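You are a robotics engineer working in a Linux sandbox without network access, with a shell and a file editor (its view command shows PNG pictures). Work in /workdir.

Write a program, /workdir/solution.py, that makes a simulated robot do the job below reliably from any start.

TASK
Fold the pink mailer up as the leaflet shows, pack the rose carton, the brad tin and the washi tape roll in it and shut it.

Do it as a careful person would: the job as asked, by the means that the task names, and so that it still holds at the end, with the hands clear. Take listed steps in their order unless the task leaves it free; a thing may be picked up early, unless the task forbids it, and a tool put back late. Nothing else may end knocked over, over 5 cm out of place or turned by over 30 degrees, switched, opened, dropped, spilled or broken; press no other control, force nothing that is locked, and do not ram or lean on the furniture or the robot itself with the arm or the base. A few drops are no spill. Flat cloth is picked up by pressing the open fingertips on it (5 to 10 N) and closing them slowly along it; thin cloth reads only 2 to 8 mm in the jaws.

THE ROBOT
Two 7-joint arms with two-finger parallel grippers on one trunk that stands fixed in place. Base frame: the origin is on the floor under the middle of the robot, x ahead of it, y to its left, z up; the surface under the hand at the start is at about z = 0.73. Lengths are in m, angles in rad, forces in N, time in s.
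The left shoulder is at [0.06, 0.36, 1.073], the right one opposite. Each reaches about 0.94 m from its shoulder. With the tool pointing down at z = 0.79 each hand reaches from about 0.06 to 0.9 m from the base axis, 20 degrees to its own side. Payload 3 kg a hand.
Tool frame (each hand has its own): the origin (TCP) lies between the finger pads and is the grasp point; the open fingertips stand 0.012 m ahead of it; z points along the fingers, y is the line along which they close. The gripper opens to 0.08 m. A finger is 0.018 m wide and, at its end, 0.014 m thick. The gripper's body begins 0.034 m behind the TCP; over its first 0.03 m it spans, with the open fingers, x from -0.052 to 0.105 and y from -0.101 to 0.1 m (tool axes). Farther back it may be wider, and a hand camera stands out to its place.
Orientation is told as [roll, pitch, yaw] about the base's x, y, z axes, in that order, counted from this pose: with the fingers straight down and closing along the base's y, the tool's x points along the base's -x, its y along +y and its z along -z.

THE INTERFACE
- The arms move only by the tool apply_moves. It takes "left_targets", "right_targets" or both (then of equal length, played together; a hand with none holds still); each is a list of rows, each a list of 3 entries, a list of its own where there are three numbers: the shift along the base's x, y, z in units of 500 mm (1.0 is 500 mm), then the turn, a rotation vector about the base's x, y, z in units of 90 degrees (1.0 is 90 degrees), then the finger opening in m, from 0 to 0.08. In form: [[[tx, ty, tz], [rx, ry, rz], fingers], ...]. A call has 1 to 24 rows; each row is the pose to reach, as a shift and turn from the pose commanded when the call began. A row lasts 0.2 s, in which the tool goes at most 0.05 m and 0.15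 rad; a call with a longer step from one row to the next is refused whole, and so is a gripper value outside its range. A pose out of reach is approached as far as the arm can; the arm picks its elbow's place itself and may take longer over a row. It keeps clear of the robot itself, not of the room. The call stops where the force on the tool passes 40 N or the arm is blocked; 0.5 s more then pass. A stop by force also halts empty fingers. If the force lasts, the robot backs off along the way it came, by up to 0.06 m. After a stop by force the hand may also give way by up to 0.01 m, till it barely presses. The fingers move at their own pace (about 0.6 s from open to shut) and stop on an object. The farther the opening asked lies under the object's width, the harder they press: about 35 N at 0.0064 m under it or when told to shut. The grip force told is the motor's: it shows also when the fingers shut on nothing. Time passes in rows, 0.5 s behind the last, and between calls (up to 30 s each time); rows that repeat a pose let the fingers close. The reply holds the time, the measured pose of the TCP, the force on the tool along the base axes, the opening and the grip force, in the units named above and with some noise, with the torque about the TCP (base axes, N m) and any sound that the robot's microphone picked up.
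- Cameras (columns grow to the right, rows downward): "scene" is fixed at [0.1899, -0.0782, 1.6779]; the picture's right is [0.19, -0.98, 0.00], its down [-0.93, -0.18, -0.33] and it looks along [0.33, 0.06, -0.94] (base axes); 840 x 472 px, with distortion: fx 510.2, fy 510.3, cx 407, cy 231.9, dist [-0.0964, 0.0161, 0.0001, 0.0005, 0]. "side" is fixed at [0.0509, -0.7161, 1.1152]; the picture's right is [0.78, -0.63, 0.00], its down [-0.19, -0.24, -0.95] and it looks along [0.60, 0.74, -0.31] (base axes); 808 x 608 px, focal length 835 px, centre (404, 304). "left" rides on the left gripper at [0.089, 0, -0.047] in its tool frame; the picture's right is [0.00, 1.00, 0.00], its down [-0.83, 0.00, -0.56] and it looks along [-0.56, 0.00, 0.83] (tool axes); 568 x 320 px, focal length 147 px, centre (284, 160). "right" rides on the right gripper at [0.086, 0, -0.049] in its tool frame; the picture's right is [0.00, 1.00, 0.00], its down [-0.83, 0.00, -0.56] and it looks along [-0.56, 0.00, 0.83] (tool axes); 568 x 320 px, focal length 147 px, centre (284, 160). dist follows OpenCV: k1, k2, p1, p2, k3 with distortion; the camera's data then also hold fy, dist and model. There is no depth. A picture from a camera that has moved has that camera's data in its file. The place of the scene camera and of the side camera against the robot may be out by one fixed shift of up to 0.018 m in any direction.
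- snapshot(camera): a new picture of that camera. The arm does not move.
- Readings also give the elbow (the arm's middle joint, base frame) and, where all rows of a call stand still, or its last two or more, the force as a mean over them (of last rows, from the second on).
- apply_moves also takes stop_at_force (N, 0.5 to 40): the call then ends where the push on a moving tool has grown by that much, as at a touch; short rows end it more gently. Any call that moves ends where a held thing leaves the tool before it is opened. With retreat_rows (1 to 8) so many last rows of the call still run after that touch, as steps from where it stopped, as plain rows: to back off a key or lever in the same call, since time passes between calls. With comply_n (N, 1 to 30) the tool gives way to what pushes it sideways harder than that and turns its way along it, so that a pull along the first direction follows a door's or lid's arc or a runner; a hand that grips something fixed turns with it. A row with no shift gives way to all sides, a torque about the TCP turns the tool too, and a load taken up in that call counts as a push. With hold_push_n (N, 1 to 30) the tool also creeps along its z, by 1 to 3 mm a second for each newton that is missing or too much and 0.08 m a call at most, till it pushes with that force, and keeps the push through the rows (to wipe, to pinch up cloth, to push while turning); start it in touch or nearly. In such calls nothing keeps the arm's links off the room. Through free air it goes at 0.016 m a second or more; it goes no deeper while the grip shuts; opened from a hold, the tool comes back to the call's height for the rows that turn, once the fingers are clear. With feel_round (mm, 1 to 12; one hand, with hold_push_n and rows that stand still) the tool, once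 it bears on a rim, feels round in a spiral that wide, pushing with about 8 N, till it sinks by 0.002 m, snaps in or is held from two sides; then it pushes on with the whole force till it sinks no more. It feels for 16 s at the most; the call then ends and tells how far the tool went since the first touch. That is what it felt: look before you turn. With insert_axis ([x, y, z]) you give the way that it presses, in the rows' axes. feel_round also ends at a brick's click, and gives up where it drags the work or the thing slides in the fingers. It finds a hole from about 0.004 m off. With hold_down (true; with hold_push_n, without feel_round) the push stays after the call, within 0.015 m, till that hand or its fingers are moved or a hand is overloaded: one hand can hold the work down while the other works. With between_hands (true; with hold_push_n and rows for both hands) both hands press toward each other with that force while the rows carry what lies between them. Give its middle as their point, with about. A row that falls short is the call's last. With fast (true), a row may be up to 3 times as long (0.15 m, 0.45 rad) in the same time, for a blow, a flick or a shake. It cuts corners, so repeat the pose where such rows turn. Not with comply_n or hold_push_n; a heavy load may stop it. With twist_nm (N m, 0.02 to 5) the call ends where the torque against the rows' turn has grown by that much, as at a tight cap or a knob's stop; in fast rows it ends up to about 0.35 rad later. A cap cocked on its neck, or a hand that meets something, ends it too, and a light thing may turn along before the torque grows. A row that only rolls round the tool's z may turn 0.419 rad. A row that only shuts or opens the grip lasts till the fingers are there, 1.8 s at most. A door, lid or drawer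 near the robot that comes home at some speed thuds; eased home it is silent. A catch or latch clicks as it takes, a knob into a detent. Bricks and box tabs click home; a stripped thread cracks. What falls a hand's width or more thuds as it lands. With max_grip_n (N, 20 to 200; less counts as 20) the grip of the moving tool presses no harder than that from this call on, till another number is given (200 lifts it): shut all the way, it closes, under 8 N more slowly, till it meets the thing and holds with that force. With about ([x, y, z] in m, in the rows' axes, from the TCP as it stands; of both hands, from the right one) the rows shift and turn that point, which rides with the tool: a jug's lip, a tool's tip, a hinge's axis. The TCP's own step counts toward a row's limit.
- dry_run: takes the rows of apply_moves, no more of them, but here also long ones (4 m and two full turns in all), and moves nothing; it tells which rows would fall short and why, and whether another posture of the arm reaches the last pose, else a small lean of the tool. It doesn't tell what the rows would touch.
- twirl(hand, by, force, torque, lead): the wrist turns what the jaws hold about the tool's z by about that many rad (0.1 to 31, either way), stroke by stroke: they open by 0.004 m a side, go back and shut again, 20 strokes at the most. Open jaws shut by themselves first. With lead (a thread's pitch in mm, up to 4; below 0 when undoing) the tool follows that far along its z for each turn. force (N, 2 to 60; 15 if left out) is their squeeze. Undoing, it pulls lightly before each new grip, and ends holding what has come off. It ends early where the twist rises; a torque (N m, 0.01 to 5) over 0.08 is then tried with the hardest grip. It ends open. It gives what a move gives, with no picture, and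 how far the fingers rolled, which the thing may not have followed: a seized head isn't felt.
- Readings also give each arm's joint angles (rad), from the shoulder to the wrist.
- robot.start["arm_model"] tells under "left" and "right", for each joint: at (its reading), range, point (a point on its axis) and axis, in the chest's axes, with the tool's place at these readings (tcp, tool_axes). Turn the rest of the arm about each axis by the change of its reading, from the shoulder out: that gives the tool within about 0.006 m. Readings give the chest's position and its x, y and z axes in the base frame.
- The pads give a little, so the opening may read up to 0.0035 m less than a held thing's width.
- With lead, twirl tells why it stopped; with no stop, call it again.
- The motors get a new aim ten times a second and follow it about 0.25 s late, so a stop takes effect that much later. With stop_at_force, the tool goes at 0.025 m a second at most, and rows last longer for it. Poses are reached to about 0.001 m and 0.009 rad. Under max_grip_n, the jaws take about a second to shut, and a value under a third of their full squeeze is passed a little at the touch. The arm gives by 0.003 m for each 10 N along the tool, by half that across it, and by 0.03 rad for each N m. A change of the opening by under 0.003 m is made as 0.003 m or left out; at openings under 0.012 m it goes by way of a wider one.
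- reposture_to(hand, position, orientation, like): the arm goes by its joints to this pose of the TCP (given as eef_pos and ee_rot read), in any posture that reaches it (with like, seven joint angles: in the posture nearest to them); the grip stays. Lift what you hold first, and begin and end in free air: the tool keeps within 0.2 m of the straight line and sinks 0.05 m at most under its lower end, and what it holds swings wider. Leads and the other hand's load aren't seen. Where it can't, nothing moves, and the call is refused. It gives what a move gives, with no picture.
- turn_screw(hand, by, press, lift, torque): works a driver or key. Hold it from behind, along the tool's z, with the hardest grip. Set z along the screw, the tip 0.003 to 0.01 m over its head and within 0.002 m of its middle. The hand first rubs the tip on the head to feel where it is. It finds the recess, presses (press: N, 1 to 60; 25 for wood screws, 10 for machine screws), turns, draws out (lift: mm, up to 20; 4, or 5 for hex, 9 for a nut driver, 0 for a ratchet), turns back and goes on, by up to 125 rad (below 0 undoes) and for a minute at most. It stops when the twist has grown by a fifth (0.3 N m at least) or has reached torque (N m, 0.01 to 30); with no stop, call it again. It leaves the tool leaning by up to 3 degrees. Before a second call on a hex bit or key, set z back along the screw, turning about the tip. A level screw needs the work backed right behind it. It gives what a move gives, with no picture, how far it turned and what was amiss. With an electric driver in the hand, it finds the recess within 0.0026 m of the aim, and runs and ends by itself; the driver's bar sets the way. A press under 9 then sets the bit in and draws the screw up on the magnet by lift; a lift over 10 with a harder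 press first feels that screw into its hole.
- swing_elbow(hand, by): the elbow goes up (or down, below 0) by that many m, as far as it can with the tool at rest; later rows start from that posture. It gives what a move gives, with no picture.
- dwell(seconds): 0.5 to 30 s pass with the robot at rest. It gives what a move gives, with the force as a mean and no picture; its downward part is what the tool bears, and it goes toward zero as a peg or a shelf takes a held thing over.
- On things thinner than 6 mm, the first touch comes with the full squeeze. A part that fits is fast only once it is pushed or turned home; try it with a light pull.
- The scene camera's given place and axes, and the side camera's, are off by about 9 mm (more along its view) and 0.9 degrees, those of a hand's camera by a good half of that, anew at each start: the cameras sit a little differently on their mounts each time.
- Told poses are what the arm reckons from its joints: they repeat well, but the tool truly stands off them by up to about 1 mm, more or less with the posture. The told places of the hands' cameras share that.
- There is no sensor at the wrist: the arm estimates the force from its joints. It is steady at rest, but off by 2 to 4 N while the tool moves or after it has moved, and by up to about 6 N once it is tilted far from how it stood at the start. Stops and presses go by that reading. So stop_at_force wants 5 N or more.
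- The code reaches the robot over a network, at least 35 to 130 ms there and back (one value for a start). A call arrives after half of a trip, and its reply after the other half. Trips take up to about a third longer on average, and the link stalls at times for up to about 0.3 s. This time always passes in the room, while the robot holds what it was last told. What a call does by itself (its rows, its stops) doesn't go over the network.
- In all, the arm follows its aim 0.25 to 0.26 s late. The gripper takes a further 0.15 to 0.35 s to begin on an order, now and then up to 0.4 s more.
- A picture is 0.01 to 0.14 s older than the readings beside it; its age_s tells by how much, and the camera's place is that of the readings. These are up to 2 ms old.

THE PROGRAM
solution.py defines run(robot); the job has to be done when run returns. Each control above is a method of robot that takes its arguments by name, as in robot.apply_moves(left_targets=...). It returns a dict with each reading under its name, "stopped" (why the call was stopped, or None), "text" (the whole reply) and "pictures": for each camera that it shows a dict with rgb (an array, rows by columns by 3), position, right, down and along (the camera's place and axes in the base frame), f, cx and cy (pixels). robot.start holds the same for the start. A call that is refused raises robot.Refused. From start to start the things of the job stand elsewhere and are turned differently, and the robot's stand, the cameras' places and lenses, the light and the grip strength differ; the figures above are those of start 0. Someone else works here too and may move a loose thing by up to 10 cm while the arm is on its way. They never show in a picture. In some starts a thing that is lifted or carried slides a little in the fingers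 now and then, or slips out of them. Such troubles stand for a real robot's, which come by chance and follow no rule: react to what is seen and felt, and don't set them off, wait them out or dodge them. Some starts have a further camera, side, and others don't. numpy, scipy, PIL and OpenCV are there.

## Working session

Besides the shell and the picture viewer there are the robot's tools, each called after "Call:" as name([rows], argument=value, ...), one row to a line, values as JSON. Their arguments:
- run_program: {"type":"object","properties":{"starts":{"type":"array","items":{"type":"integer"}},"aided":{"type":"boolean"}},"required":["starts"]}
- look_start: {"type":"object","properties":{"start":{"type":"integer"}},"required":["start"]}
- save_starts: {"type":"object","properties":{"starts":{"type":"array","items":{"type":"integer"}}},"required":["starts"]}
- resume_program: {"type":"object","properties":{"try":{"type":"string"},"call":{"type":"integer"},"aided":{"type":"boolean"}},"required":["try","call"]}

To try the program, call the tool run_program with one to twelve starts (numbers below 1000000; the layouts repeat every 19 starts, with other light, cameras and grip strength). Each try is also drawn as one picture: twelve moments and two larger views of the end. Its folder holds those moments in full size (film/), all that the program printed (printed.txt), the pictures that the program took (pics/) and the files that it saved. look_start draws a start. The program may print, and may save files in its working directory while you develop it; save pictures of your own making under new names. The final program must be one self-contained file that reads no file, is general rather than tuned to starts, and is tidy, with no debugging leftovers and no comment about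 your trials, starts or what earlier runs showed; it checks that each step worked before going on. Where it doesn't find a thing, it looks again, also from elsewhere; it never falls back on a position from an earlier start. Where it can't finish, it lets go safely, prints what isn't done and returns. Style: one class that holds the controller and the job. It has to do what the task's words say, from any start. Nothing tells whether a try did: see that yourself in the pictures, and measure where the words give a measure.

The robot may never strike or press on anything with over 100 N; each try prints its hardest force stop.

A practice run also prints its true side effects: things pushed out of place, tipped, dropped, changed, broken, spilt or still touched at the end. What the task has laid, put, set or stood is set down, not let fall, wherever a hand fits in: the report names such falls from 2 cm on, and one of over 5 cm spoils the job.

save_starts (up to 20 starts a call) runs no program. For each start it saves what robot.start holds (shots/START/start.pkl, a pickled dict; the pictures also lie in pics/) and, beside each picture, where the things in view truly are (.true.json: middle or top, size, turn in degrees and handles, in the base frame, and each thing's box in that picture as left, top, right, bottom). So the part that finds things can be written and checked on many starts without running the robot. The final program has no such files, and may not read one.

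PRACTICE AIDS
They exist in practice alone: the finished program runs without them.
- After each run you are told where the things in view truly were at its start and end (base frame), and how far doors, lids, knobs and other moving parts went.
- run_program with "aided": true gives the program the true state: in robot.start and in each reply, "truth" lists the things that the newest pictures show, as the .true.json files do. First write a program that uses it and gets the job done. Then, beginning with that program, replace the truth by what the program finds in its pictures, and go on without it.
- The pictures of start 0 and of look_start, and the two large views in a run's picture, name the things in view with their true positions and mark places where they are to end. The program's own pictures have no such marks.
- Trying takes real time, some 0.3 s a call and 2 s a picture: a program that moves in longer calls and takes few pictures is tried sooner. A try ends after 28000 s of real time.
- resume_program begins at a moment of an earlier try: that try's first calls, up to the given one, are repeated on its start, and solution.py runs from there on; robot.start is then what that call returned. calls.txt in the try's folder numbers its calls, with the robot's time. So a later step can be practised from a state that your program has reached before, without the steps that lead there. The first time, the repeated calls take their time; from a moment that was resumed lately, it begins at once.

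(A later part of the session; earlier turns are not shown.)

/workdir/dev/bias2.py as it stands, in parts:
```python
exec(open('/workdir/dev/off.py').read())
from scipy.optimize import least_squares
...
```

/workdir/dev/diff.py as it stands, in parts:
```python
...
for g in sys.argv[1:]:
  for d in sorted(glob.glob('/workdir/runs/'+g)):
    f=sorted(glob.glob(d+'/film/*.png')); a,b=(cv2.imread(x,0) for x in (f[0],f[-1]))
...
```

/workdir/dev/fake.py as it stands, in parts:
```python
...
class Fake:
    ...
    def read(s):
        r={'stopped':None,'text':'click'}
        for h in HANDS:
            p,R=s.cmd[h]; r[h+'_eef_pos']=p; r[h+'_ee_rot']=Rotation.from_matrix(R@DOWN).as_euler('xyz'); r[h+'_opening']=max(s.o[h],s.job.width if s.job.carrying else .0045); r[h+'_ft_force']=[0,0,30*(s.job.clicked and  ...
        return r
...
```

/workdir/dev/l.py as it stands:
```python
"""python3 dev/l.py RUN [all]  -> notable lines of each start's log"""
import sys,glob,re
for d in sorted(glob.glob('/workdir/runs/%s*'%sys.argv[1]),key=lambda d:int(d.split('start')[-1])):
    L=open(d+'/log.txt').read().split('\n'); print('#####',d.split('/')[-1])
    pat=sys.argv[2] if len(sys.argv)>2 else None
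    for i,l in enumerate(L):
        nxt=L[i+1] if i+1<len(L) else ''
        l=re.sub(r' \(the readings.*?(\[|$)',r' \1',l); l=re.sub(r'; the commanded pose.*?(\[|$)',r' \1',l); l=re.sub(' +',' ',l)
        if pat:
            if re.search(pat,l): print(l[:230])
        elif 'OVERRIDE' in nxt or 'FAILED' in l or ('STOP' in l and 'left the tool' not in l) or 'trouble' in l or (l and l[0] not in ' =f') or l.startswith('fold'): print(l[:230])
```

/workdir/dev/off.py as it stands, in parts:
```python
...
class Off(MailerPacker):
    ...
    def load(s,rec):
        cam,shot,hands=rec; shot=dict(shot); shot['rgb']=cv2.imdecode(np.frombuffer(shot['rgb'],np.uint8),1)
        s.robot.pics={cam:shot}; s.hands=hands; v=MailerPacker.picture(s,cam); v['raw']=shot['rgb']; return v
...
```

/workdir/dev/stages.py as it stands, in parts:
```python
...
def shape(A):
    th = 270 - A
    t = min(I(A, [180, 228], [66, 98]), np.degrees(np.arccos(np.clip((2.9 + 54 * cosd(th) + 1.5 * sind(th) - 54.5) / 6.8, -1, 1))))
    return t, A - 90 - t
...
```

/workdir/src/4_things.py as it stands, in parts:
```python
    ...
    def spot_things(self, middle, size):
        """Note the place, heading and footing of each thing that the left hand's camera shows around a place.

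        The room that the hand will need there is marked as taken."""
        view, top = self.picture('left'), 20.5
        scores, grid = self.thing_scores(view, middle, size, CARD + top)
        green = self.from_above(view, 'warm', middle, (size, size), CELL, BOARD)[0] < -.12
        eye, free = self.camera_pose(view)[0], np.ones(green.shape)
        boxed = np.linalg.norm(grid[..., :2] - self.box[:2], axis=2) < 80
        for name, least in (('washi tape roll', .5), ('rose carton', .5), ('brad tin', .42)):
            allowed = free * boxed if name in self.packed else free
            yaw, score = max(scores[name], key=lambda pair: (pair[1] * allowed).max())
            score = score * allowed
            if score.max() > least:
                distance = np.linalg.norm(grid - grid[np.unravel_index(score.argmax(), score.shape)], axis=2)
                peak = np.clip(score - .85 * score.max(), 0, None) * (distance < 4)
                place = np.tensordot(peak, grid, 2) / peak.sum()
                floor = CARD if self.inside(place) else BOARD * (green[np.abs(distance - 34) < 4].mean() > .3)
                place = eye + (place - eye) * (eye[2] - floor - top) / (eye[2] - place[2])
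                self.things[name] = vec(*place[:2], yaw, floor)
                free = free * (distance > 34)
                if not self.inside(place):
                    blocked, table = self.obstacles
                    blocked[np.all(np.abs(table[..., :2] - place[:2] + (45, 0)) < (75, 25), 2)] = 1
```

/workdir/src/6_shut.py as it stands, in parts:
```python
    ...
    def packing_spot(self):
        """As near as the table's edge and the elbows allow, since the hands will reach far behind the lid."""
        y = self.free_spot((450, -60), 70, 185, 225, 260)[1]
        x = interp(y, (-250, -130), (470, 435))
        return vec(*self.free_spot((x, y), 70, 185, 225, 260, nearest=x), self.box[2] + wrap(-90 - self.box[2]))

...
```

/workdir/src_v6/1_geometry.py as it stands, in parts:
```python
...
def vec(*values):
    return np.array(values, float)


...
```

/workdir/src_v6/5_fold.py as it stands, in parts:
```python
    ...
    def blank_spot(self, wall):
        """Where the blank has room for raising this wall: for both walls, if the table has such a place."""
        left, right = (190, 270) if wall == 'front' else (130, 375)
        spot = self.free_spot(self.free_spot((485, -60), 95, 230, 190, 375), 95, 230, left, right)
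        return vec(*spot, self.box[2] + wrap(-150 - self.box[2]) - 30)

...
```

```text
truly, parts that move: pink mailer right lid wing turns from 90 (shut) to 0 (open) degrees: 0 at the start, -0.5 to 172 on the way, 92.7 at the end; pink mailer left lid wing turns from 90 (shut) to 0 (open) degrees: 0 at the start, -3.9 to 172 on the way, 96.7 at the end; pink mailer right back ear turns from 90 (shut) to 0 (open) degrees: 0 at the start, -12.7 to 115.7 on the way, 89.4 at the end; pink mailer right inner wall turns from 90 (shut) to 0 (open) degrees: -0 at the start, -0 to 107.2 on the way, 89.6 at the end; pink mailer right wall top turns from 90 (shut) to 0 (open) degrees: -0 at the start, -0 to 99.2 on the way, 89.6 at the end; pink mailer right outer wall turns from 90 (shut) to 0 (open) degrees: -0 at the start, -0 to 90.7 on the way, 89.5 at the end; pink mailer lid turns from 90 (shut) to 0 (open) degrees: -0 at the start, -65.5 to 91.5 on the way, 91.5 at the end; pink mailer left back ear turns from 90 (shut) to 0 (open) degrees: 0 at the start, -28.4 to 114.8 on the way, 89.4 at the end
The mailer is folded, packed and shut.

start 103: the program ran to its end; ended at 824 s after 576 calls; force stops 0; side effects: none; picture: runs/071_start103/film.png
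truly, at the start (base frame, m): pink mailer middle [0.42, -0.229, 0.731], turned -39.0 degrees; rose carton middle [0.389, 0.141, 0.746], turned 92.0 degrees; pink mailer inside top [0.422, -0.226, 0.733], turned -39.0 degrees; brad tin middle [0.479, 0.134, 0.746], turned 86.0 degrees; washi tape roll middle [0.568, 0.127, 0.746], turned 86.0 degrees; pink mailer right outer wall middle [0.506, -0.298, 0.731], turned to -0.0 degrees (shut 90.0, open 0.0); pink mailer back wall middle [0.469, -0.169, 0.731], turned to -0.0 degrees (shut 90.0, open 0.0); pink mailer right back ear middle [0.548, -0.234, 0.731], turned to 0.0 degrees (shut 90.0, open 0.0); pink mailer front wall middle [0.371, -0.29, 0.731], turned to 0.0 degrees (shut 90.0, open 0.0); pink mailer right wall top middle [0.529, -0.317, 0.731], turned to -0.0 degrees (shut 90.0, open 0.0); pink mailer right front ear middle [0.452, -0.353, 0.731], turned to -0.0 degrees (shut 90.0, open 0.0); pink mailer right inner wall middle [0.551, -0.335, 0.731], turned to -0.0 degrees (shut 90.0, open 0.0); small project board middle [0.479, 0.134, 0.733], turned 86.0 degrees; pink mailer left outer wall middle [0.334, -0.16, 0.731], turned to -0.0 degrees (shut 90.0, open 0.0); pink mailer lid middle [0.517, -0.109, 0.731], turned to -0.0 degrees (shut 90.0, open 0.0); pink mailer left back ear middle [0.388, -0.106, 0.731], turned to 0.0 degrees (shut 90.0, open 0.0)
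truly, at the end (base frame, m): pink mailer middle [0.452, -0.166, 0.731], turned -91.0 degrees; rose carton middle [0.471, -0.127, 0.743], turned 180.0 degrees; pink mailer inside top [0.456, -0.166, 0.733], turned -91.0 degrees; brad tin middle [0.474, -0.19, 0.743], turned 83.0 degrees; washi tape roll middle [0.435, -0.17, 0.743], turned 83.0 degrees; pink mailer right wall top middle [0.451, -0.246, 0.785], turned to 89.5 degrees (shut 90.0, open 0.0); pink mailer left wall top middle [0.453, -0.086, 0.784], turned to 94.8 degrees (shut 90.0, open 0.0); pink mailer left outer wall middle [0.453, -0.082, 0.758], turned to 89.5 degrees (shut 90.0, open 0.0); pink mailer right outer wall middle [0.451, -0.249, 0.758], turned to 89.5 degrees (shut 90.0, open 0.0); pink mailer right inner wall middle [0.451, -0.242, 0.759], turned to 89.7 degrees (shut 90.0, open 0.0); pink mailer left lid wing middle [0.454, -0.098, 0.763], turned to 101.1 degrees (shut 90.0, open 0.0); pink mailer left inner wall middle [0.453, -0.09, 0.758], turned to 84.4 degrees (shut 90.0, open 0.0); pink mailer right lid wing middle [0.452, -0.234, 0.764], turned to 103.3 degrees (shut 90.0, open 0.0); pink mailer left front ear middle [0.424, -0.085, 0.757], turned to 89.4 degrees (shut 90.0, open 0.0); pink mailer right front ear middle [0.421, -0.246, 0.757], turned to 89.4 degrees (shut 90.0, open 0.0); pink mailer right back ear middle [0.48, -0.246, 0.756], turned to 89.4 degrees (shut 90.0, open 0.0)
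truly, parts that move: pink mailer right outer wall turns from 90 (shut) to 0 (open) degrees: -0 at the start, -0 to 90.6 on the way, 89.5 at the end; pink mailer back wall turns from 90 (shut) to 0 (open) degrees: -0 at the start, -0 to 149.8 on the way, 91.2 at the end; pink mailer right back ear turns from 90 (shut) to 0 (open) degrees: 0 at the start, -12.3 to 114.7 on the way, 89.4 at the end; pink mailer front wall turns from 90 (shut) to 0 (open) degrees: 0 at the start, 0 to 145.5 on the way, 89.3 at the end; pink mailer right wall top turns from 90 (shut) to 0 (open) degrees: -0 at the start, -0 to 98.6 on the way, 89.5 at the end; pink mailer right front ear turns from 90 (shut) to 0 (open) degrees: -0 at the start, -23.4 to 115.5 on the way, 89.4 at the end; pink mailer right inner wall turns from 90 (shut) to 0 (open) degrees: -0 at the start, -0 to 107.3 on the way, 89.7 at the end; pink mailer left outer wall turns from 90 (shut) to 0 (open) degrees: -0 at the start, -0 to 90.5 on the way, 89.5 at the end
The mailer is folded, packed and shut.
```

```bash
cd /workdir; python3 dev/l.py 071 'While|STOP(?!.*left the tool)|LIMIT|FAILED|thud' | grep -v '^While.*stopped in row' | sed 's/(the readings are from after the stop); the commanded pose is now the m[a-z ]*//; s/the force on the tool passed its limit/F/' | cut -c1-170
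```

```text
##### 071_start100
 #390 STOP stopped in row 4 (left hand): the force on the tool changed by as much as was asked [pack:1330 stow:1302 pick_up:1262 lower:282]
While trying to pack the rose carton: the fingers did not get down beside the rose carton
 #526 STOP stopped in row 8 (left hand): F at 44 N [flatten_wing:1393]
##### 071_start101
 #107 STOP stopped in row 16 (right hand): F at 40 N [raise_back:1030 prop_lid:989 feel_table:800]
 #402 LIMIT right j6 0.00 [put_back:886 release_front:859 move_holder:833]
While trying to set the box out: an arm fell short of its aim
 #406 LIMIT right j6 0.00 [recover:1664 recover:1479 let_go:1474]
 #407 LIMIT right j6 0.00 [recover:1664 recover:1479 let_go:1475]
 #408 LIMIT right j6 0.07 [recover:1664 recover:1479 let_go:1474]
 #409 LIMIT right j6 0.00 [recover:1664 recover:1479 let_go:1475]
 #410 LIMIT right j6 -0.00 [recover:1664 recover:1484 stand_back:789 swing_to:341]
 #411 LIMIT right j6 -0.00 [recover:1664 recover:1484 stand_back:789 swing_to:352]
##### 071_start102
##### 071_start103
 #9 LIMIT right j4 0.08 [find_blank:1641 find_blank:674]
##### 071_start105
##### 071_start108
 #332 STOP stopped in row 1 (left hand): F at 40 N [roll_side_in:1171 seat:1150]
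##### 071_start109
 #119 STOP stopped in row 8 (left hand): F at 43 N [raise_back:1030 prop_lid:991]
 #395 LIMIT right j5 -0.01 [put_back:886 release_front:859 move_holder:833]
While trying to set the box out: an arm fell short of its aim
 #399 LIMIT right j5 -0.02 [recover:1664 recover:1479 let_go:1474]
 #400 LIMIT right j5 -0.02 [recover:1664 recover:1479 let_go:1475]
 #401 LIMIT right j6 0.09 [recover:1664 recover:1479 let_go:1474]
 #402 LIMIT right j6 0.00 [recover:1664 recover:1479 let_go:1475]
 #403 LIMIT right j6 0.00 [recover:1664 recover:1484 stand_back:789 swing_to:341]
 #404 LIMIT right j6 0.00 [recover:1664 recover:1484 stand_back:789 swing_to:352]
 #530 STOP stopped in row 9 (left hand): F at 43 N [flatten_wing:1393]
 #563 LIMIT left j6 0.06 [flatten_wing:1385]
##### 071_start111
 #27 STOP stopped in row 13 (left hand): F at 40 N [turn_blank:926 feel_table:800]
 #423 STOP stopped in row 6 (left hand): the force on the tool changed by as much as was asked [pack:1330 stow:1305 set_down:1288 lower:282]
##### 071_start112
 #9 LIMIT right j4 0.09 [find_blank:1641 find_blank:674]
 #23 LIMIT right j4 0.02 [turn_blank:924 drive:914]
 #141 STOP stopped in row 6 (right hand): F at 54 N [raise_back:1035]
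 #175 STOP stopped in row 6 (right hand): F at 58 N [raise_back:1035]
 #208 STOP stopped in row 6 (right hand): F at 54 N [raise_back:1035]
 #242 STOP stopped in row 6 (right hand): F at 62 N [raise_back:1035]
 #276 STOP stopped in row 6 (right hand): F at 56 N [raise_back:1035]
 #310 STOP stopped in row 6 (right hand): F at 54 N [raise_back:1035]
##### 071_start115
 #126 STOP stopped in row 8 (left hand): F at 40 N [raise_back:1030 prop_lid:991]
##### 071_start116
 #488 STOP stopped in row 4 (left hand): F at 43 N [flatten_wing:1393]
 #521 LIMIT left j6 0.11 [flatten_wing:1385]
##### 071_start117
 #9 LIMIT right j4 0.08 [find_blank:1641 find_blank:674]
 #517 LIMIT left j2 0.00 [flatten_wing:1385]
 #544 STOP stopped in row 14 (right hand): F at 48 N [shut_lid:1450 tuck_in:1438]
 #574 LIMIT left j2 0.00 [flatten_wing:1385]
 #587 LIMIT right j6 0.01 [fold_flaps:1400 take_wing:1367 swing_to:346]
While trying to fold the flaps: an arm fell short of its aim
 #616 LIMIT left j2 0.00 [flatten_wing:1385]
```

```bash
cd /workdir; sed -n '/raise the back wall/,$p' runs/071_start112/log.txt | grep -v '^While' | sed 's/(the readings are from after the stop); the commanded pose is now the m[a-z ]*//; s/the force on the tool passed its limit/F/' | cut -c1-200 | head -32
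```

```text
== #77 t=108 raise the back wall
  #82 t=113 hold_front 0.3s q=0.88  [ 555.  -75. -180.]  moved [-0.7  1.2  0.1] err [ 0.7 -0.9 -0. ] | fro 77 | 
  #89 t=119 carry 0.2s q=0.90  [ 555.  -45. -180.]  moved [0. 0. 0.] err [ 0.1 -0.6  0.3] |  | 
  #98 t=129 raise_back 0.2s q=0.88  [ 555.  -45. -180.]  moved [-0.1  0.6 -0.3] err [-0.1 -0.9  0.2] |  | 
  #125 t=165 measure 0.2s q=0.89  [ 555.  -45. -180.]  moved [ 0.1  0.4 -0.2] err [ 0.1 -3.6 -0.1] |  | 
  #138 t=187 measure 0.4s q=0.85  [ 556.  -45. -180.]  moved [ 1.1  0.4 -0.2] err [-0.6 -3.3 -0.1] | bac 29 | 
   #141 STOP stopped in row 6 (right hand): F at 54 N [raise_back:1035]
   peek trouble #144 [0.6 3.3 0.1] 0 fro 76.6 bac 28.9 lid 18.7 LFear -11.2 RFear -11.2 [-0.  0.  4.] [0. 1. 0.] l z17.7 o79.8 g0 r z108.9 o79.6 g0
  #156 t=208 recover 0.5s q=0.79  [ 556.  -45. -180.]  moved [0.6 3.3 0.1] err [-0.1 -1.4  0.3] | fro 77 bac 29 lid 19 LFear -11 RFear -11 | LFear -11+5
== #160 t=212 raise the back wall
  #165 t=214 raise_back 0.2s q=0.93  [ 556.  -45. -180.]  moved [ 0.1  1.4 -0.3] err [-0.4 -2.3  0.2] |  | 
   #175 STOP stopped in row 6 (right hand): F at 58 N [raise_back:1035]
   peek trouble #178 [ 0.4  1.3 -0.2] 0 fro 76.6 bac 28.9 lid 18.7 LFear -11.2 RFear -11.2 [-0. -1.  2.] [ 0. -2.  2.] l z17.5 o79.8 g0 r z105.1 o79.6 g0
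  #190 t=245 recover 0.5s q=0.92  [ 556.  -46. -180.]  moved [ 0.4  1.3 -0.2] err [ 0.1 -1.4  0.3] | fro 77 bac 29 lid 19 LFear -11 RFear -11 | 
== #194 t=249 raise the back wall
  #199 t=252 raise_back 0.2s q=0.90  [ 556.  -46. -180.]  moved [-0.1  1.4 -0.3] err [-0.  -1.9  0.2] |  | 
   #208 STOP stopped in row 6 (right hand): F at 54 N [raise_back:1035]
   peek trouble #211 [ 0.   1.9 -0.2] 0 fro 76.6 bac 28.9 lid 18.7 LFear -11.2 RFear -11.2 [-0. -1.  3.] [ 0. -1.  7.] l z17.5 o79.8 g0 r z112.9 o79.4 g0
  #223 t=281 recover 0.5s q=0.89  [ 556.  -46. -180.]  moved [ 0.   1.9 -0.2] err [ 0.1 -1.6  0.3] | fro 77 bac 29 lid 19 LFear -11 RFear -11 | 
== #227 t=285 raise the back wall
  #232 t=287 raise_back 0.2s q=0.91  [ 556.  -46. -180.]  moved [-0.1  1.6 -0.3] err [-0.3 -2.3  0.2] |  | 
   #242 STOP stopped in row 6 (right hand): F at 62 N [raise_back:1035]
   peek trouble #245 [ 0.3  2.3 -0.2] 0 fro 76.5 bac 28.9 lid 18.7 LFear -11.2 RFear -11.2 [-0.  2.  4.] [-1. -2.  6.] l z17.3 o79.8 g0 r z114.5 o79.2 g0
  #257 t=316 recover 0.5s q=0.87  [ 556.  -46. -180.]  moved [ 0.3  2.3 -0.2] err [ 0.1 -1.6  0.3] | fro 76 bac 29 lid 19 LFear -11 RFear -11 | LFear -11+4
== #261 t=320 raise the back wall
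  #266 t=322 raise_back 0.2s q=0.88  [ 556.  -46. -180.]  moved [-0.1  1.6 -0.3] err [ 0.  -2.9  0.1] |  | 
   #276 STOP stopped in row 6 (right hand): F at 56 N [raise_back:1035]
   peek trouble #279 [-0.   1.9 -0.1] 0 fro 76.5 bac 28.8 lid 18.6 LFear -11.2 RFear -11.2 [0. 1. 2.] [ 2. -1.  6.] l z17.6 o79.8 g0 r z116.3 o79.4 g0
  #291 t=352 recover 0.5s q=0.93  [ 556.  -46. -180.]  moved [-0.   2.9 -0.1] err [ 0.3 -2.5  0.3] | fro 76 bac 29 lid 19 LFear -11 RFear -11 | 
== #295 t=356 raise the back wall
  #300 t=359 raise_back 0.2s q=0.90  [ 556.  -46. -180.]  moved [-0.3  2.5 -0.3] err [-0.1 -2.8  0.3] |  | 
   #310 STOP stopped in row 6 (right hand): F at 54 N [raise_back:1035]
```

```bash
cd /workdir; f() { sed 's/(the readings are from after the stop); the commanded pose is now the m[a-z ]*//; s/the force on the tool passed its limit/F/' | grep -v '^While.*stopped in row' | cut -c1-${1:-200}; }; sed -n '/fold the flaps/,$p' runs/071_start109/log.txt | f 230 | grep -v crease_tuck; echo; sed -n '/fold the flaps/,$p' runs/071_start105/log.txt | f | grep -v crease_tuck | head -16
```

```text
== #505 t=682 fold the flaps
   #511 swing_to:341 [-0.7  1.2  1.2  2.3  0.2  0.2 -1.5] [-0.8  0.7  1.4  2.  -0.6  1.3 -0.7]
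   #512 swing_to:352 [-0.7  1.2  1.2  2.3  0.2  0.2 -1.5] [-0.8  0.7  1.4  2.  -0.6  1.3 -0.7]
   #514 pinch:823 [-0.7  1.2  1.2  2.3  0.2  0.2 -1.5] [-0.8  0.8  1.3  2.1 -0.7  1.2 -0.7]
   #515 together:1362 [-0.7  1.2  1.1  2.2  0.2  0.4 -1.4] [-0.8  0.4  1.3  2.4 -1.   0.6 -0.3]
   #522 flatten_wing:1385 [-0.6  1.2  1.1  2.1  0.2  0.5 -1.3] [-0.5  0.4  1.   2.7  0.6 -0.3 -0.5]
   #523 flatten_wing:1385 [-0.6  1.2  1.1  2.1  0.2  0.5 -1.3] [-1.3  1.2  1.1  2.2  0.   0.9 -1.4]
   #524 flatten_wing:1391 [-0.6  1.2  1.1  2.1  0.2  0.5 -1.3] [-1.2  1.2  1.1  2.3  0.   0.8 -1.3]
   #525 flatten_wing:1393 [-0.6  1.2  1.1  2.1  0.2  0.5 -1.3] [-1.2  1.2  1.1  2.3  0.1  0.7 -1.3]
   #526 flatten_wing:1385 [ 1.   0.4 -0.1  2.3  0.9 -0.1 -0.3] [-1.2  1.3  1.1  2.3  0.1  0.7 -1.3]
   #527 STOP stopped in row 9 (right hand): the held thing left the tool; the commanded pose is now the measured one [flatten_wing:1385]
   #527 flatten_wing:1385 [ 0.1  0.5  0.5  2.2  1.6  0.3 -1.6] [-1.2  1.3  1.1  2.3  0.1  0.7 -1.3]
   #528 flatten_wing:1385 [-0.1  0.7  0.5  2.1  1.3  1.  -2. ] [-1.2  1.3  1.1  2.3  0.1  0.7 -1.3]
   #529 flatten_wing:1391 [-0.1  0.7  0.5  2.1  1.3  1.  -1.9] [-1.2  1.3  1.1  2.3  0.1  0.7 -1.3]
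   #530 STOP stopped in row 9 (left hand): F at 43 N [flatten_wing:1393]
   #530 flatten_wing:1393 [-0.   0.7  0.5  2.   1.3  0.9 -1.9] [-1.2  1.3  1.1  2.3  0.1  0.7 -1.3]
   peek trouble #533 [-11.3  -2.7  11.3] 0 bac 90.6 lid -41.2 tuc 37.9 LBear 89.4 Lwin 3.8 Ltop 90.1 RBear 89.4 Rwin 27.7 Rout 89.5 Rtop 89.5 Rinn 89.8 [-5. -1.  6.] [1. 0. 0.] l z115.0 o9.7 g3 r z102.6 o8.2 g36
  #545 t=760 recover 0.4s q=0.72  [ 419. -117.  -73.]  moved [-17.3  -8.7  17.3] err [-1.1  2.9 -0.7] | lid -36 tuc 34 Lwin 4 Rwin 25 | 
== #549 t=764 fold the flaps
   #559 flatten_wing:1385 [-0.8  1.2  1.2  2.4  0.8  0.1 -1.7] [-0.9  0.5  1.1  2.7 -0.1 -0.  -0.5]
   #560 flatten_wing:1385 [-0.8  1.2  1.2  2.4  0.8  0.1 -1.7] [-1.1  1.4  1.1  2.  -0.2  1.2 -1.3]
   #561 flatten_wing:1391 [-0.8  1.2  1.2  2.4  0.8  0.1 -1.7] [-1.1  1.4  1.2  2.1 -0.2  1.1 -1.3]
   #562 flatten_wing:1393 [-0.7  1.2  1.2  2.4  0.8  0.1 -1.7] [-1.   1.4  1.2  2.1 -0.2  1.  -1.3]
   #563 flatten_wing:1385 [ 0.5  0.5  0.5  2.1  1.8 -0.5 -0.9] [-1.   1.4  1.2  2.1 -0.2  1.  -1.3]
   #563 LIMIT left j6 0.06 [flatten_wing:1385]
   #564 flatten_wing:1385 [-1.   1.6  1.   2.5 -0.8  0.  -0.6] [-1.   1.4  1.2  2.1 -0.2  1.  -1.3]
   #565 flatten_wing:1391 [-0.8  1.5  1.   2.4 -0.7 -0.1 -0.5] [-1.   1.4  1.2  2.1 -0.2  1.  -1.3]
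   #566 flatten_wing:1393 [-0.7  1.5  1.1  2.3 -0.7 -0.1 -0.5] [-1.1  1.4  1.2  2.1 -0.2  1.  -1.3]
  #575 t=819 fold_flaps 0.4s q=0.69  [ 414. -125.  -75.]  moved [ -3.9 -10.9  -1.3] err [-1.5  2.5  0.3] | tuc 34 Lwin 34 Rwin 100 | tuc 34-6 Lwin 34+63
== #575 t=819 shut the lid
  #582 t=830 tuck_in 0.2s q=0.76  [ 414. -125.  -75.]  moved [ 1.5 -2.5 -0.3] err [-1.9  2.2  0.4] |  | Lwin 34+63
  #611 t=876 shut_lid 1.5s q=0.65  [ 411. -130.  -83.]  moved [-1.1 -7.2 -8.4] err [-1.8  2.9  0.1] |  | Lwin -26+124 Ltop 95-5 Linn 84+6
The mailer is folded, packed and shut.

== #468 t=638 fold the flaps
   #474 swing_to:341 [-0.8  1.1  1.2  2.4  0.1  0.3 -1.5] [-0.7  0.8  1.4  1.9 -0.6  1.3 -0.6]
   #475 swing_to:352 [-0.8  1.1  1.2  2.4  0.1  0.3 -1.5] [-0.7  0.8  1.4  1.9 -0.6  1.3 -0.6]
   #477 pinch:823 [-0.8  1.1  1.2  2.4  0.1  0.3 -1.5] [-0.6  0.8  1.3  2.  -0.7  1.2 -0.6]
   #478 together:1362 [-0.8  1.2  1.1  2.2  0.2  0.5 -1.4] [-0.7  0.5  1.2  2.3 -1.1  0.7 -0.3]
   #485 flatten_wing:1385 [-0.8  1.2  1.1  2.2  0.2  0.6 -1.3] [-0.3  0.4  0.9  2.6  0.7 -0.3 -0.5]
   #486 flatten_wing:1385 [-0.8  1.2  1.1  2.2  0.2  0.6 -1.3] [-1.2  1.3  1.1  2.2  0.   0.8 -1.4]
   #487 flatten_wing:1391 [-0.8  1.2  1.1  2.2  0.2  0.6 -1.3] [-1.1  1.3  1.1  2.3  0.   0.7 -1.3]
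   #488 flatten_wing:1393 [-0.8  1.2  1.1  2.2  0.2  0.6 -1.3] [-1.1  1.3  1.1  2.3  0.1  0.6 -1.3]
   #489 flatten_wing:1385 [ 0.7  0.4  0.2  2.4  1.  -0.1 -0.4] [-1.1  1.3  1.1  2.3  0.1  0.6 -1.3]
   #490 flatten_wing:1385 [-0.9  1.3  1.1  2.2  0.1  0.6 -1.3] [-1.1  1.3  1.1  2.3  0.1  0.6 -1.3]
   #491 flatten_wing:1391 [-0.8  1.3  1.2  2.2  0.2  0.4 -1.3] [-1.1  1.3  1.1  2.3  0.1  0.6 -1.3]
   #492 flatten_wing:1393 [-0.7  1.4  1.2  2.2  0.2  0.4 -1.3] [-1.1  1.3  1.1  2.3  0.   0.6 -1.3]
  #501 t=710 fold_flaps 0.3s q=0.89  [432. -60. -91.]  moved [-3.1  3.  -1. ] err [ 0.8 -1.6  0.7] | Lwin 92 Rwin 104 | 
== #501 t=710 shut the lid
  #508 t=720 tuck_in 0.2s q=0.88  [432. -60. -91.]  moved [-0.8  1.6 -0.7] err [ 0.9 -0.7  0.6] |  | 
```

```bash
cd /workdir; cat > /tmp/obs1.py <<'E'
exec(open('/workdir/dev/off.py').read())
tiles=[]
for d in sorted(glob.glob('/workdir/runs/'+sys.argv[1])):
    st=pickle.load(open(sorted(glob.glob(d+'/state_00*'))[0],'rb')); j=Off(); j.__dict__.update({a:st[a] for a in ('obstacles','box','board')})
    bk=j.blank_spot('back'); fr=j.blank_spot('front'); j.box=vec(*bk[:2],-90); p=j.packing_spot()
    b,g=j.obstacles; im=np.dstack([255-b*150]*3).astype(np.uint8)
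    def px(x,y): return int((x-g[0,0,0])/5),int((y-g[0,0,1])/5)
    cv2.rectangle(im,px(p[0]-52,p[1]-83),px(p[0]+52,p[1]+83),(255,0,255),1)
    cv2.rectangle(im,px(bk[0]-95,bk[1]-375),px(bk[0]+230,bk[1]+130),(0,160,0),1)
    im=np.ascontiguousarray(im.transpose(1,0,2)[::-1,::-1]); cv2.putText(im,d.split('start')[-1]+' %d'%bk[0],(5,20),0,.6,(0,0,255),2); tiles.append(cv2.copyMakeBorder(im,2,2,2,2,0))
while len(tiles)%4: tiles.append(tiles[0]*0)
cv2.imwrite('/tmp/obs.png',np.vstack([np.hstack(tiles[i:i+4]) for i in range(0,len(tiles),4)]))
E
python3 /tmp/obs1.py '071_*'; python3 - <<'E'
import cv2,glob,numpy as np
f=sorted(glob.glob('/workdir/runs/071_start112/pics/*.png'))[:9]
a=cv2.imread('/tmp/obs.png'); t=[cv2.resize(cv2.imread(x),(407,229)) for x in f[:6]]
b=np.vstack([np.hstack(t[:3]),np.hstack(t[3:])]); b=cv2.resize(b,(a.shape[1],b.shape[0])); cv2.imwrite('/tmp/obs.png',np.vstack([a,b]))
E
```

```text
(no output)
```

View /tmp/obs.png

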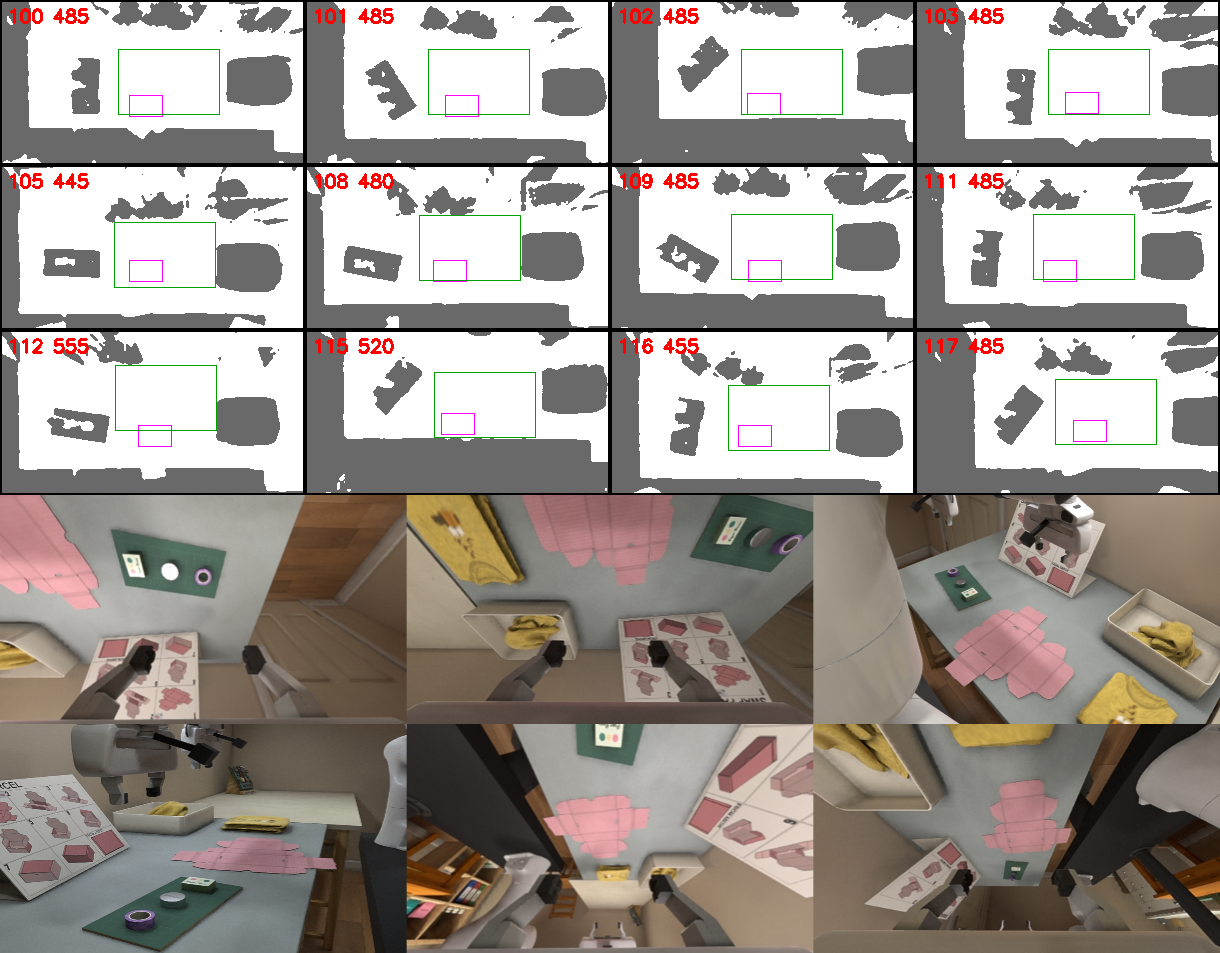

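```bash
cd /workdir; cat dev/off.py | cut -c1-200; cat > /tmp/w.py <<'E'
exec(open('/workdir/dev/off.py').read())
tiles=[]
for f in ('071_start109/look_0575.pkl','071_start105/look_0501.pkl'):
    d=pickle.load(open('/workdir/runs/'+f,'rb')); row=[]
    for cam,shot,hands in d['shots']:
        im=cv2.imdecode(np.frombuffer(shot['rgb'],np.uint8),1)[...,::-1]
        row.append(cv2.resize(im[:,134:434] if cam!='scene' else im,(450,480) if cam!='scene' else (600,480)))
    tiles.append(np.hstack(row))
cv2.imwrite('/tmp/w.png',np.vstack(tiles))
E
python3 /tmp/w.py; f() { sed 's/(the readings are from after the stop); the commanded pose is now the m[a-z ]*//; s/the force on the tool passed its limit/F/' | grep -v '^While.*stopped in row' | cut -c1-${1:-200}; }; sed -n '/fold the flaps/,$p' runs/071_start117/log.txt | f 230 | grep -v -E '#[0-9]+ [a-z_]+:[0-9]+ \['
```

```text
"""offline helpers: load the program's code, replay saved pictures"""
import sys, glob, pickle, json, time, numpy as np
SRC=''.join(open(f).read() for f in sorted(glob.glob('/workdir/src/[1-7]*.py')))
exec(compile(SRC,'SOL','exec'))
np.set_printoptions(precision=1,suppress=True,linewidth=220)
ST=pickle.load(open('/workdir/shots/0/start.pkl','rb'))
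class Stub:
    class Refused(Exception): pass
    def __init__(s,start=ST): s.start=start
    def snapshot(s,camera): return {'pictures':{camera:s.pics[camera]}}
class Off(MailerPacker):
    def __init__(s,start=ST): super().__init__(Stub(start)); s.hands=None
    def measured(s,h): return s.hands[h] if getattr(s,'hands',None) else super().measured(h)
    def load(s,rec):
        cam,shot,hands=rec; shot=dict(shot); shot['rgb']=cv2.imdecode(np.frombuffer(shot['rgb'],np.uint8),1)
        s.robot.pics={cam:shot}; s.hands=hands; v=MailerPacker.picture(s,cam); v['raw']=shot['rgb']; return v
def draw(j,view,scale=2,box=None,folds=None,reach=3):
    im=cv2.resize(np.clip(view.get('raw',view['rgb']),0,255).astype(np.uint8)[...,::-1],None,fx=scale,fy=scale,interpolation=cv2.INTER_CUBIC)
    m=cv2.resize(view['open'],None,fx=scale,fy=scale)<.5; im[m]=(im[m]*.6+[60,30,0]).astype(np.uint8)
    P=j.placed_panels(j.box if box is None else box,j.folds if folds is None else folds); rim=j.match_rim(view,P,reach)
    if rim:
        for p,f,ok,w in zip(rim['pixel'],rim['found'],rim['matched'],rim['weight']):
            good=ok and np.linalg.norm(p-f)<1.2
            cv2.circle(im,tuple((((p+.5)*scale-.5)*4).astype(int)),4,(0,160,0) if good else (0,0,255) if not ok else (255,0,0),-1,cv2.LINE_AA,2)
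    return im
== #469 t=657 fold the flaps
  #502 t=728 fold_flaps 0.4s q=0.80  [ 448. -211.  -94.]  moved [-11.7  -2.9  -3.4] err [ 0.7 -0.8  0.4] | tuc 38 Lwin 36 Rwin 24 | 
== #502 t=728 fold the flaps
   #517 LIMIT left j2 0.00 [flatten_wing:1385]
  #528 t=781 fold_flaps 0.3s q=0.79  [ 443. -211.  -94.]  moved [-5.7  0.8 -0.4] err [ 1.1 -1.1 -0.2] | tuc 38 Lwin 73 Rwin 103 | Lwin 73+10
== #528 t=781 shut the lid
  #535 t=791 tuck_in 0.2s q=0.69  [ 443. -211.  -94.]  moved [-1.1  1.1  0.2] err [ 1.3 -1.1 -0.2] |  | Lout 90-4
   #544 STOP stopped in row 14 (right hand): F at 48 N [shut_lid:1450 tuck_in:1438]
   peek trouble #547 [-8.3  1.1 -2.8] 2 fro 89.5 bac 90.8 lid 15.4 tuc 38.0 LFear 89.4 LBear 89.4 Lwin 71.1 Lout 89.5 Ltop 95.6 Linn 83.6 Rwin 103.3 [-7.  3. -2.] [ 7. -2. 11.] l z68.3 o36.9 g0 r z136.7 o4.0 g0
  #559 t=824 recover 0.4s q=0.75  [ 439. -206. -106.]  moved [ -5.3   6.1 -11.8] err [ 0.7 -2.4  0.3] | lid 1 tuc 38 Lwin 73 Rwin 103 | lid 1-5 Lwin 73-5 Ltop 95-5 Linn 84+6
== #563 t=828 fold the flaps
   #574 LIMIT left j2 0.00 [flatten_wing:1385]
  #585 t=874 fold_flaps 0.4s q=0.73  [ 433. -205. -107.]  moved [-6.7  3.4 -1.3] err [ 0.6 -0.9  0.7] | lid -11 tuc 38 Lwin 77 Rwin 104 | Ltop 95-5 Linn 84+6
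== #585 t=874 fold the flaps
   #587 LIMIT right j6 0.01 [fold_flaps:1400 take_wing:1367 swing_to:346]
While trying to fold the flaps: an arm fell short of its aim
   peek trouble #590 [-0.6  0.9 -0.7] 0 bac 89.8 lid -10.9 tuc 38.1 Lwin 76.8 Ltop 95.0 RFear 89.4 RBear 89.4 Rwin 103.5 Rout 89.5 Rtop 89.6 Rinn 89.6 [ 0.  0. -0.] [-0. -1.  2.] l z200.2 o79.7 g0 r z183.8 o49.9 g0
  #601 t=892 recover 0.4s q=0.76  [ 433. -205. -107.]  moved [-0.6  0.9 -0.7] err [ 0.6 -1.1  0.6] | lid -11 tuc 38 Lwin 77 Rwin 104 | Lwin 77-5 Ltop 95-5 Linn 84+6
== #605 t=896 fold the flaps
   #616 LIMIT left j2 0.00 [flatten_wing:1385]
  #627 t=938 fold_flaps 0.4s q=0.75  [ 426. -202. -108.]  moved [-7.6  4.1 -1.6] err [ 1.  -1.   0.2] | lid -11 tuc 38 Lwin 86 Rwin 93 | Lwin 86+20 Ltop 95-5 Linn 84+6
== #627 t=938 shut the lid
  #634 t=947 tuck_in 1.3s q=0.54  [ 426. -202. -108.]  moved [-1.   1.  -0.2] err [ 1.5 -0.9  0.1] |  | tuc 38-5 Lwin 86+20 Ltop 95-5 Linn 84+6
  #666 t=994 shut_lid 0.3s q=0.74  [ 433. -203. -107.]  moved [ 5.5 -0.1  0.9] err [ 0.5 -1.4  0.4] |  | Lwin 97+9 Ltop 95-5 Linn 84+6
The mailer is folded, packed and shut.
```

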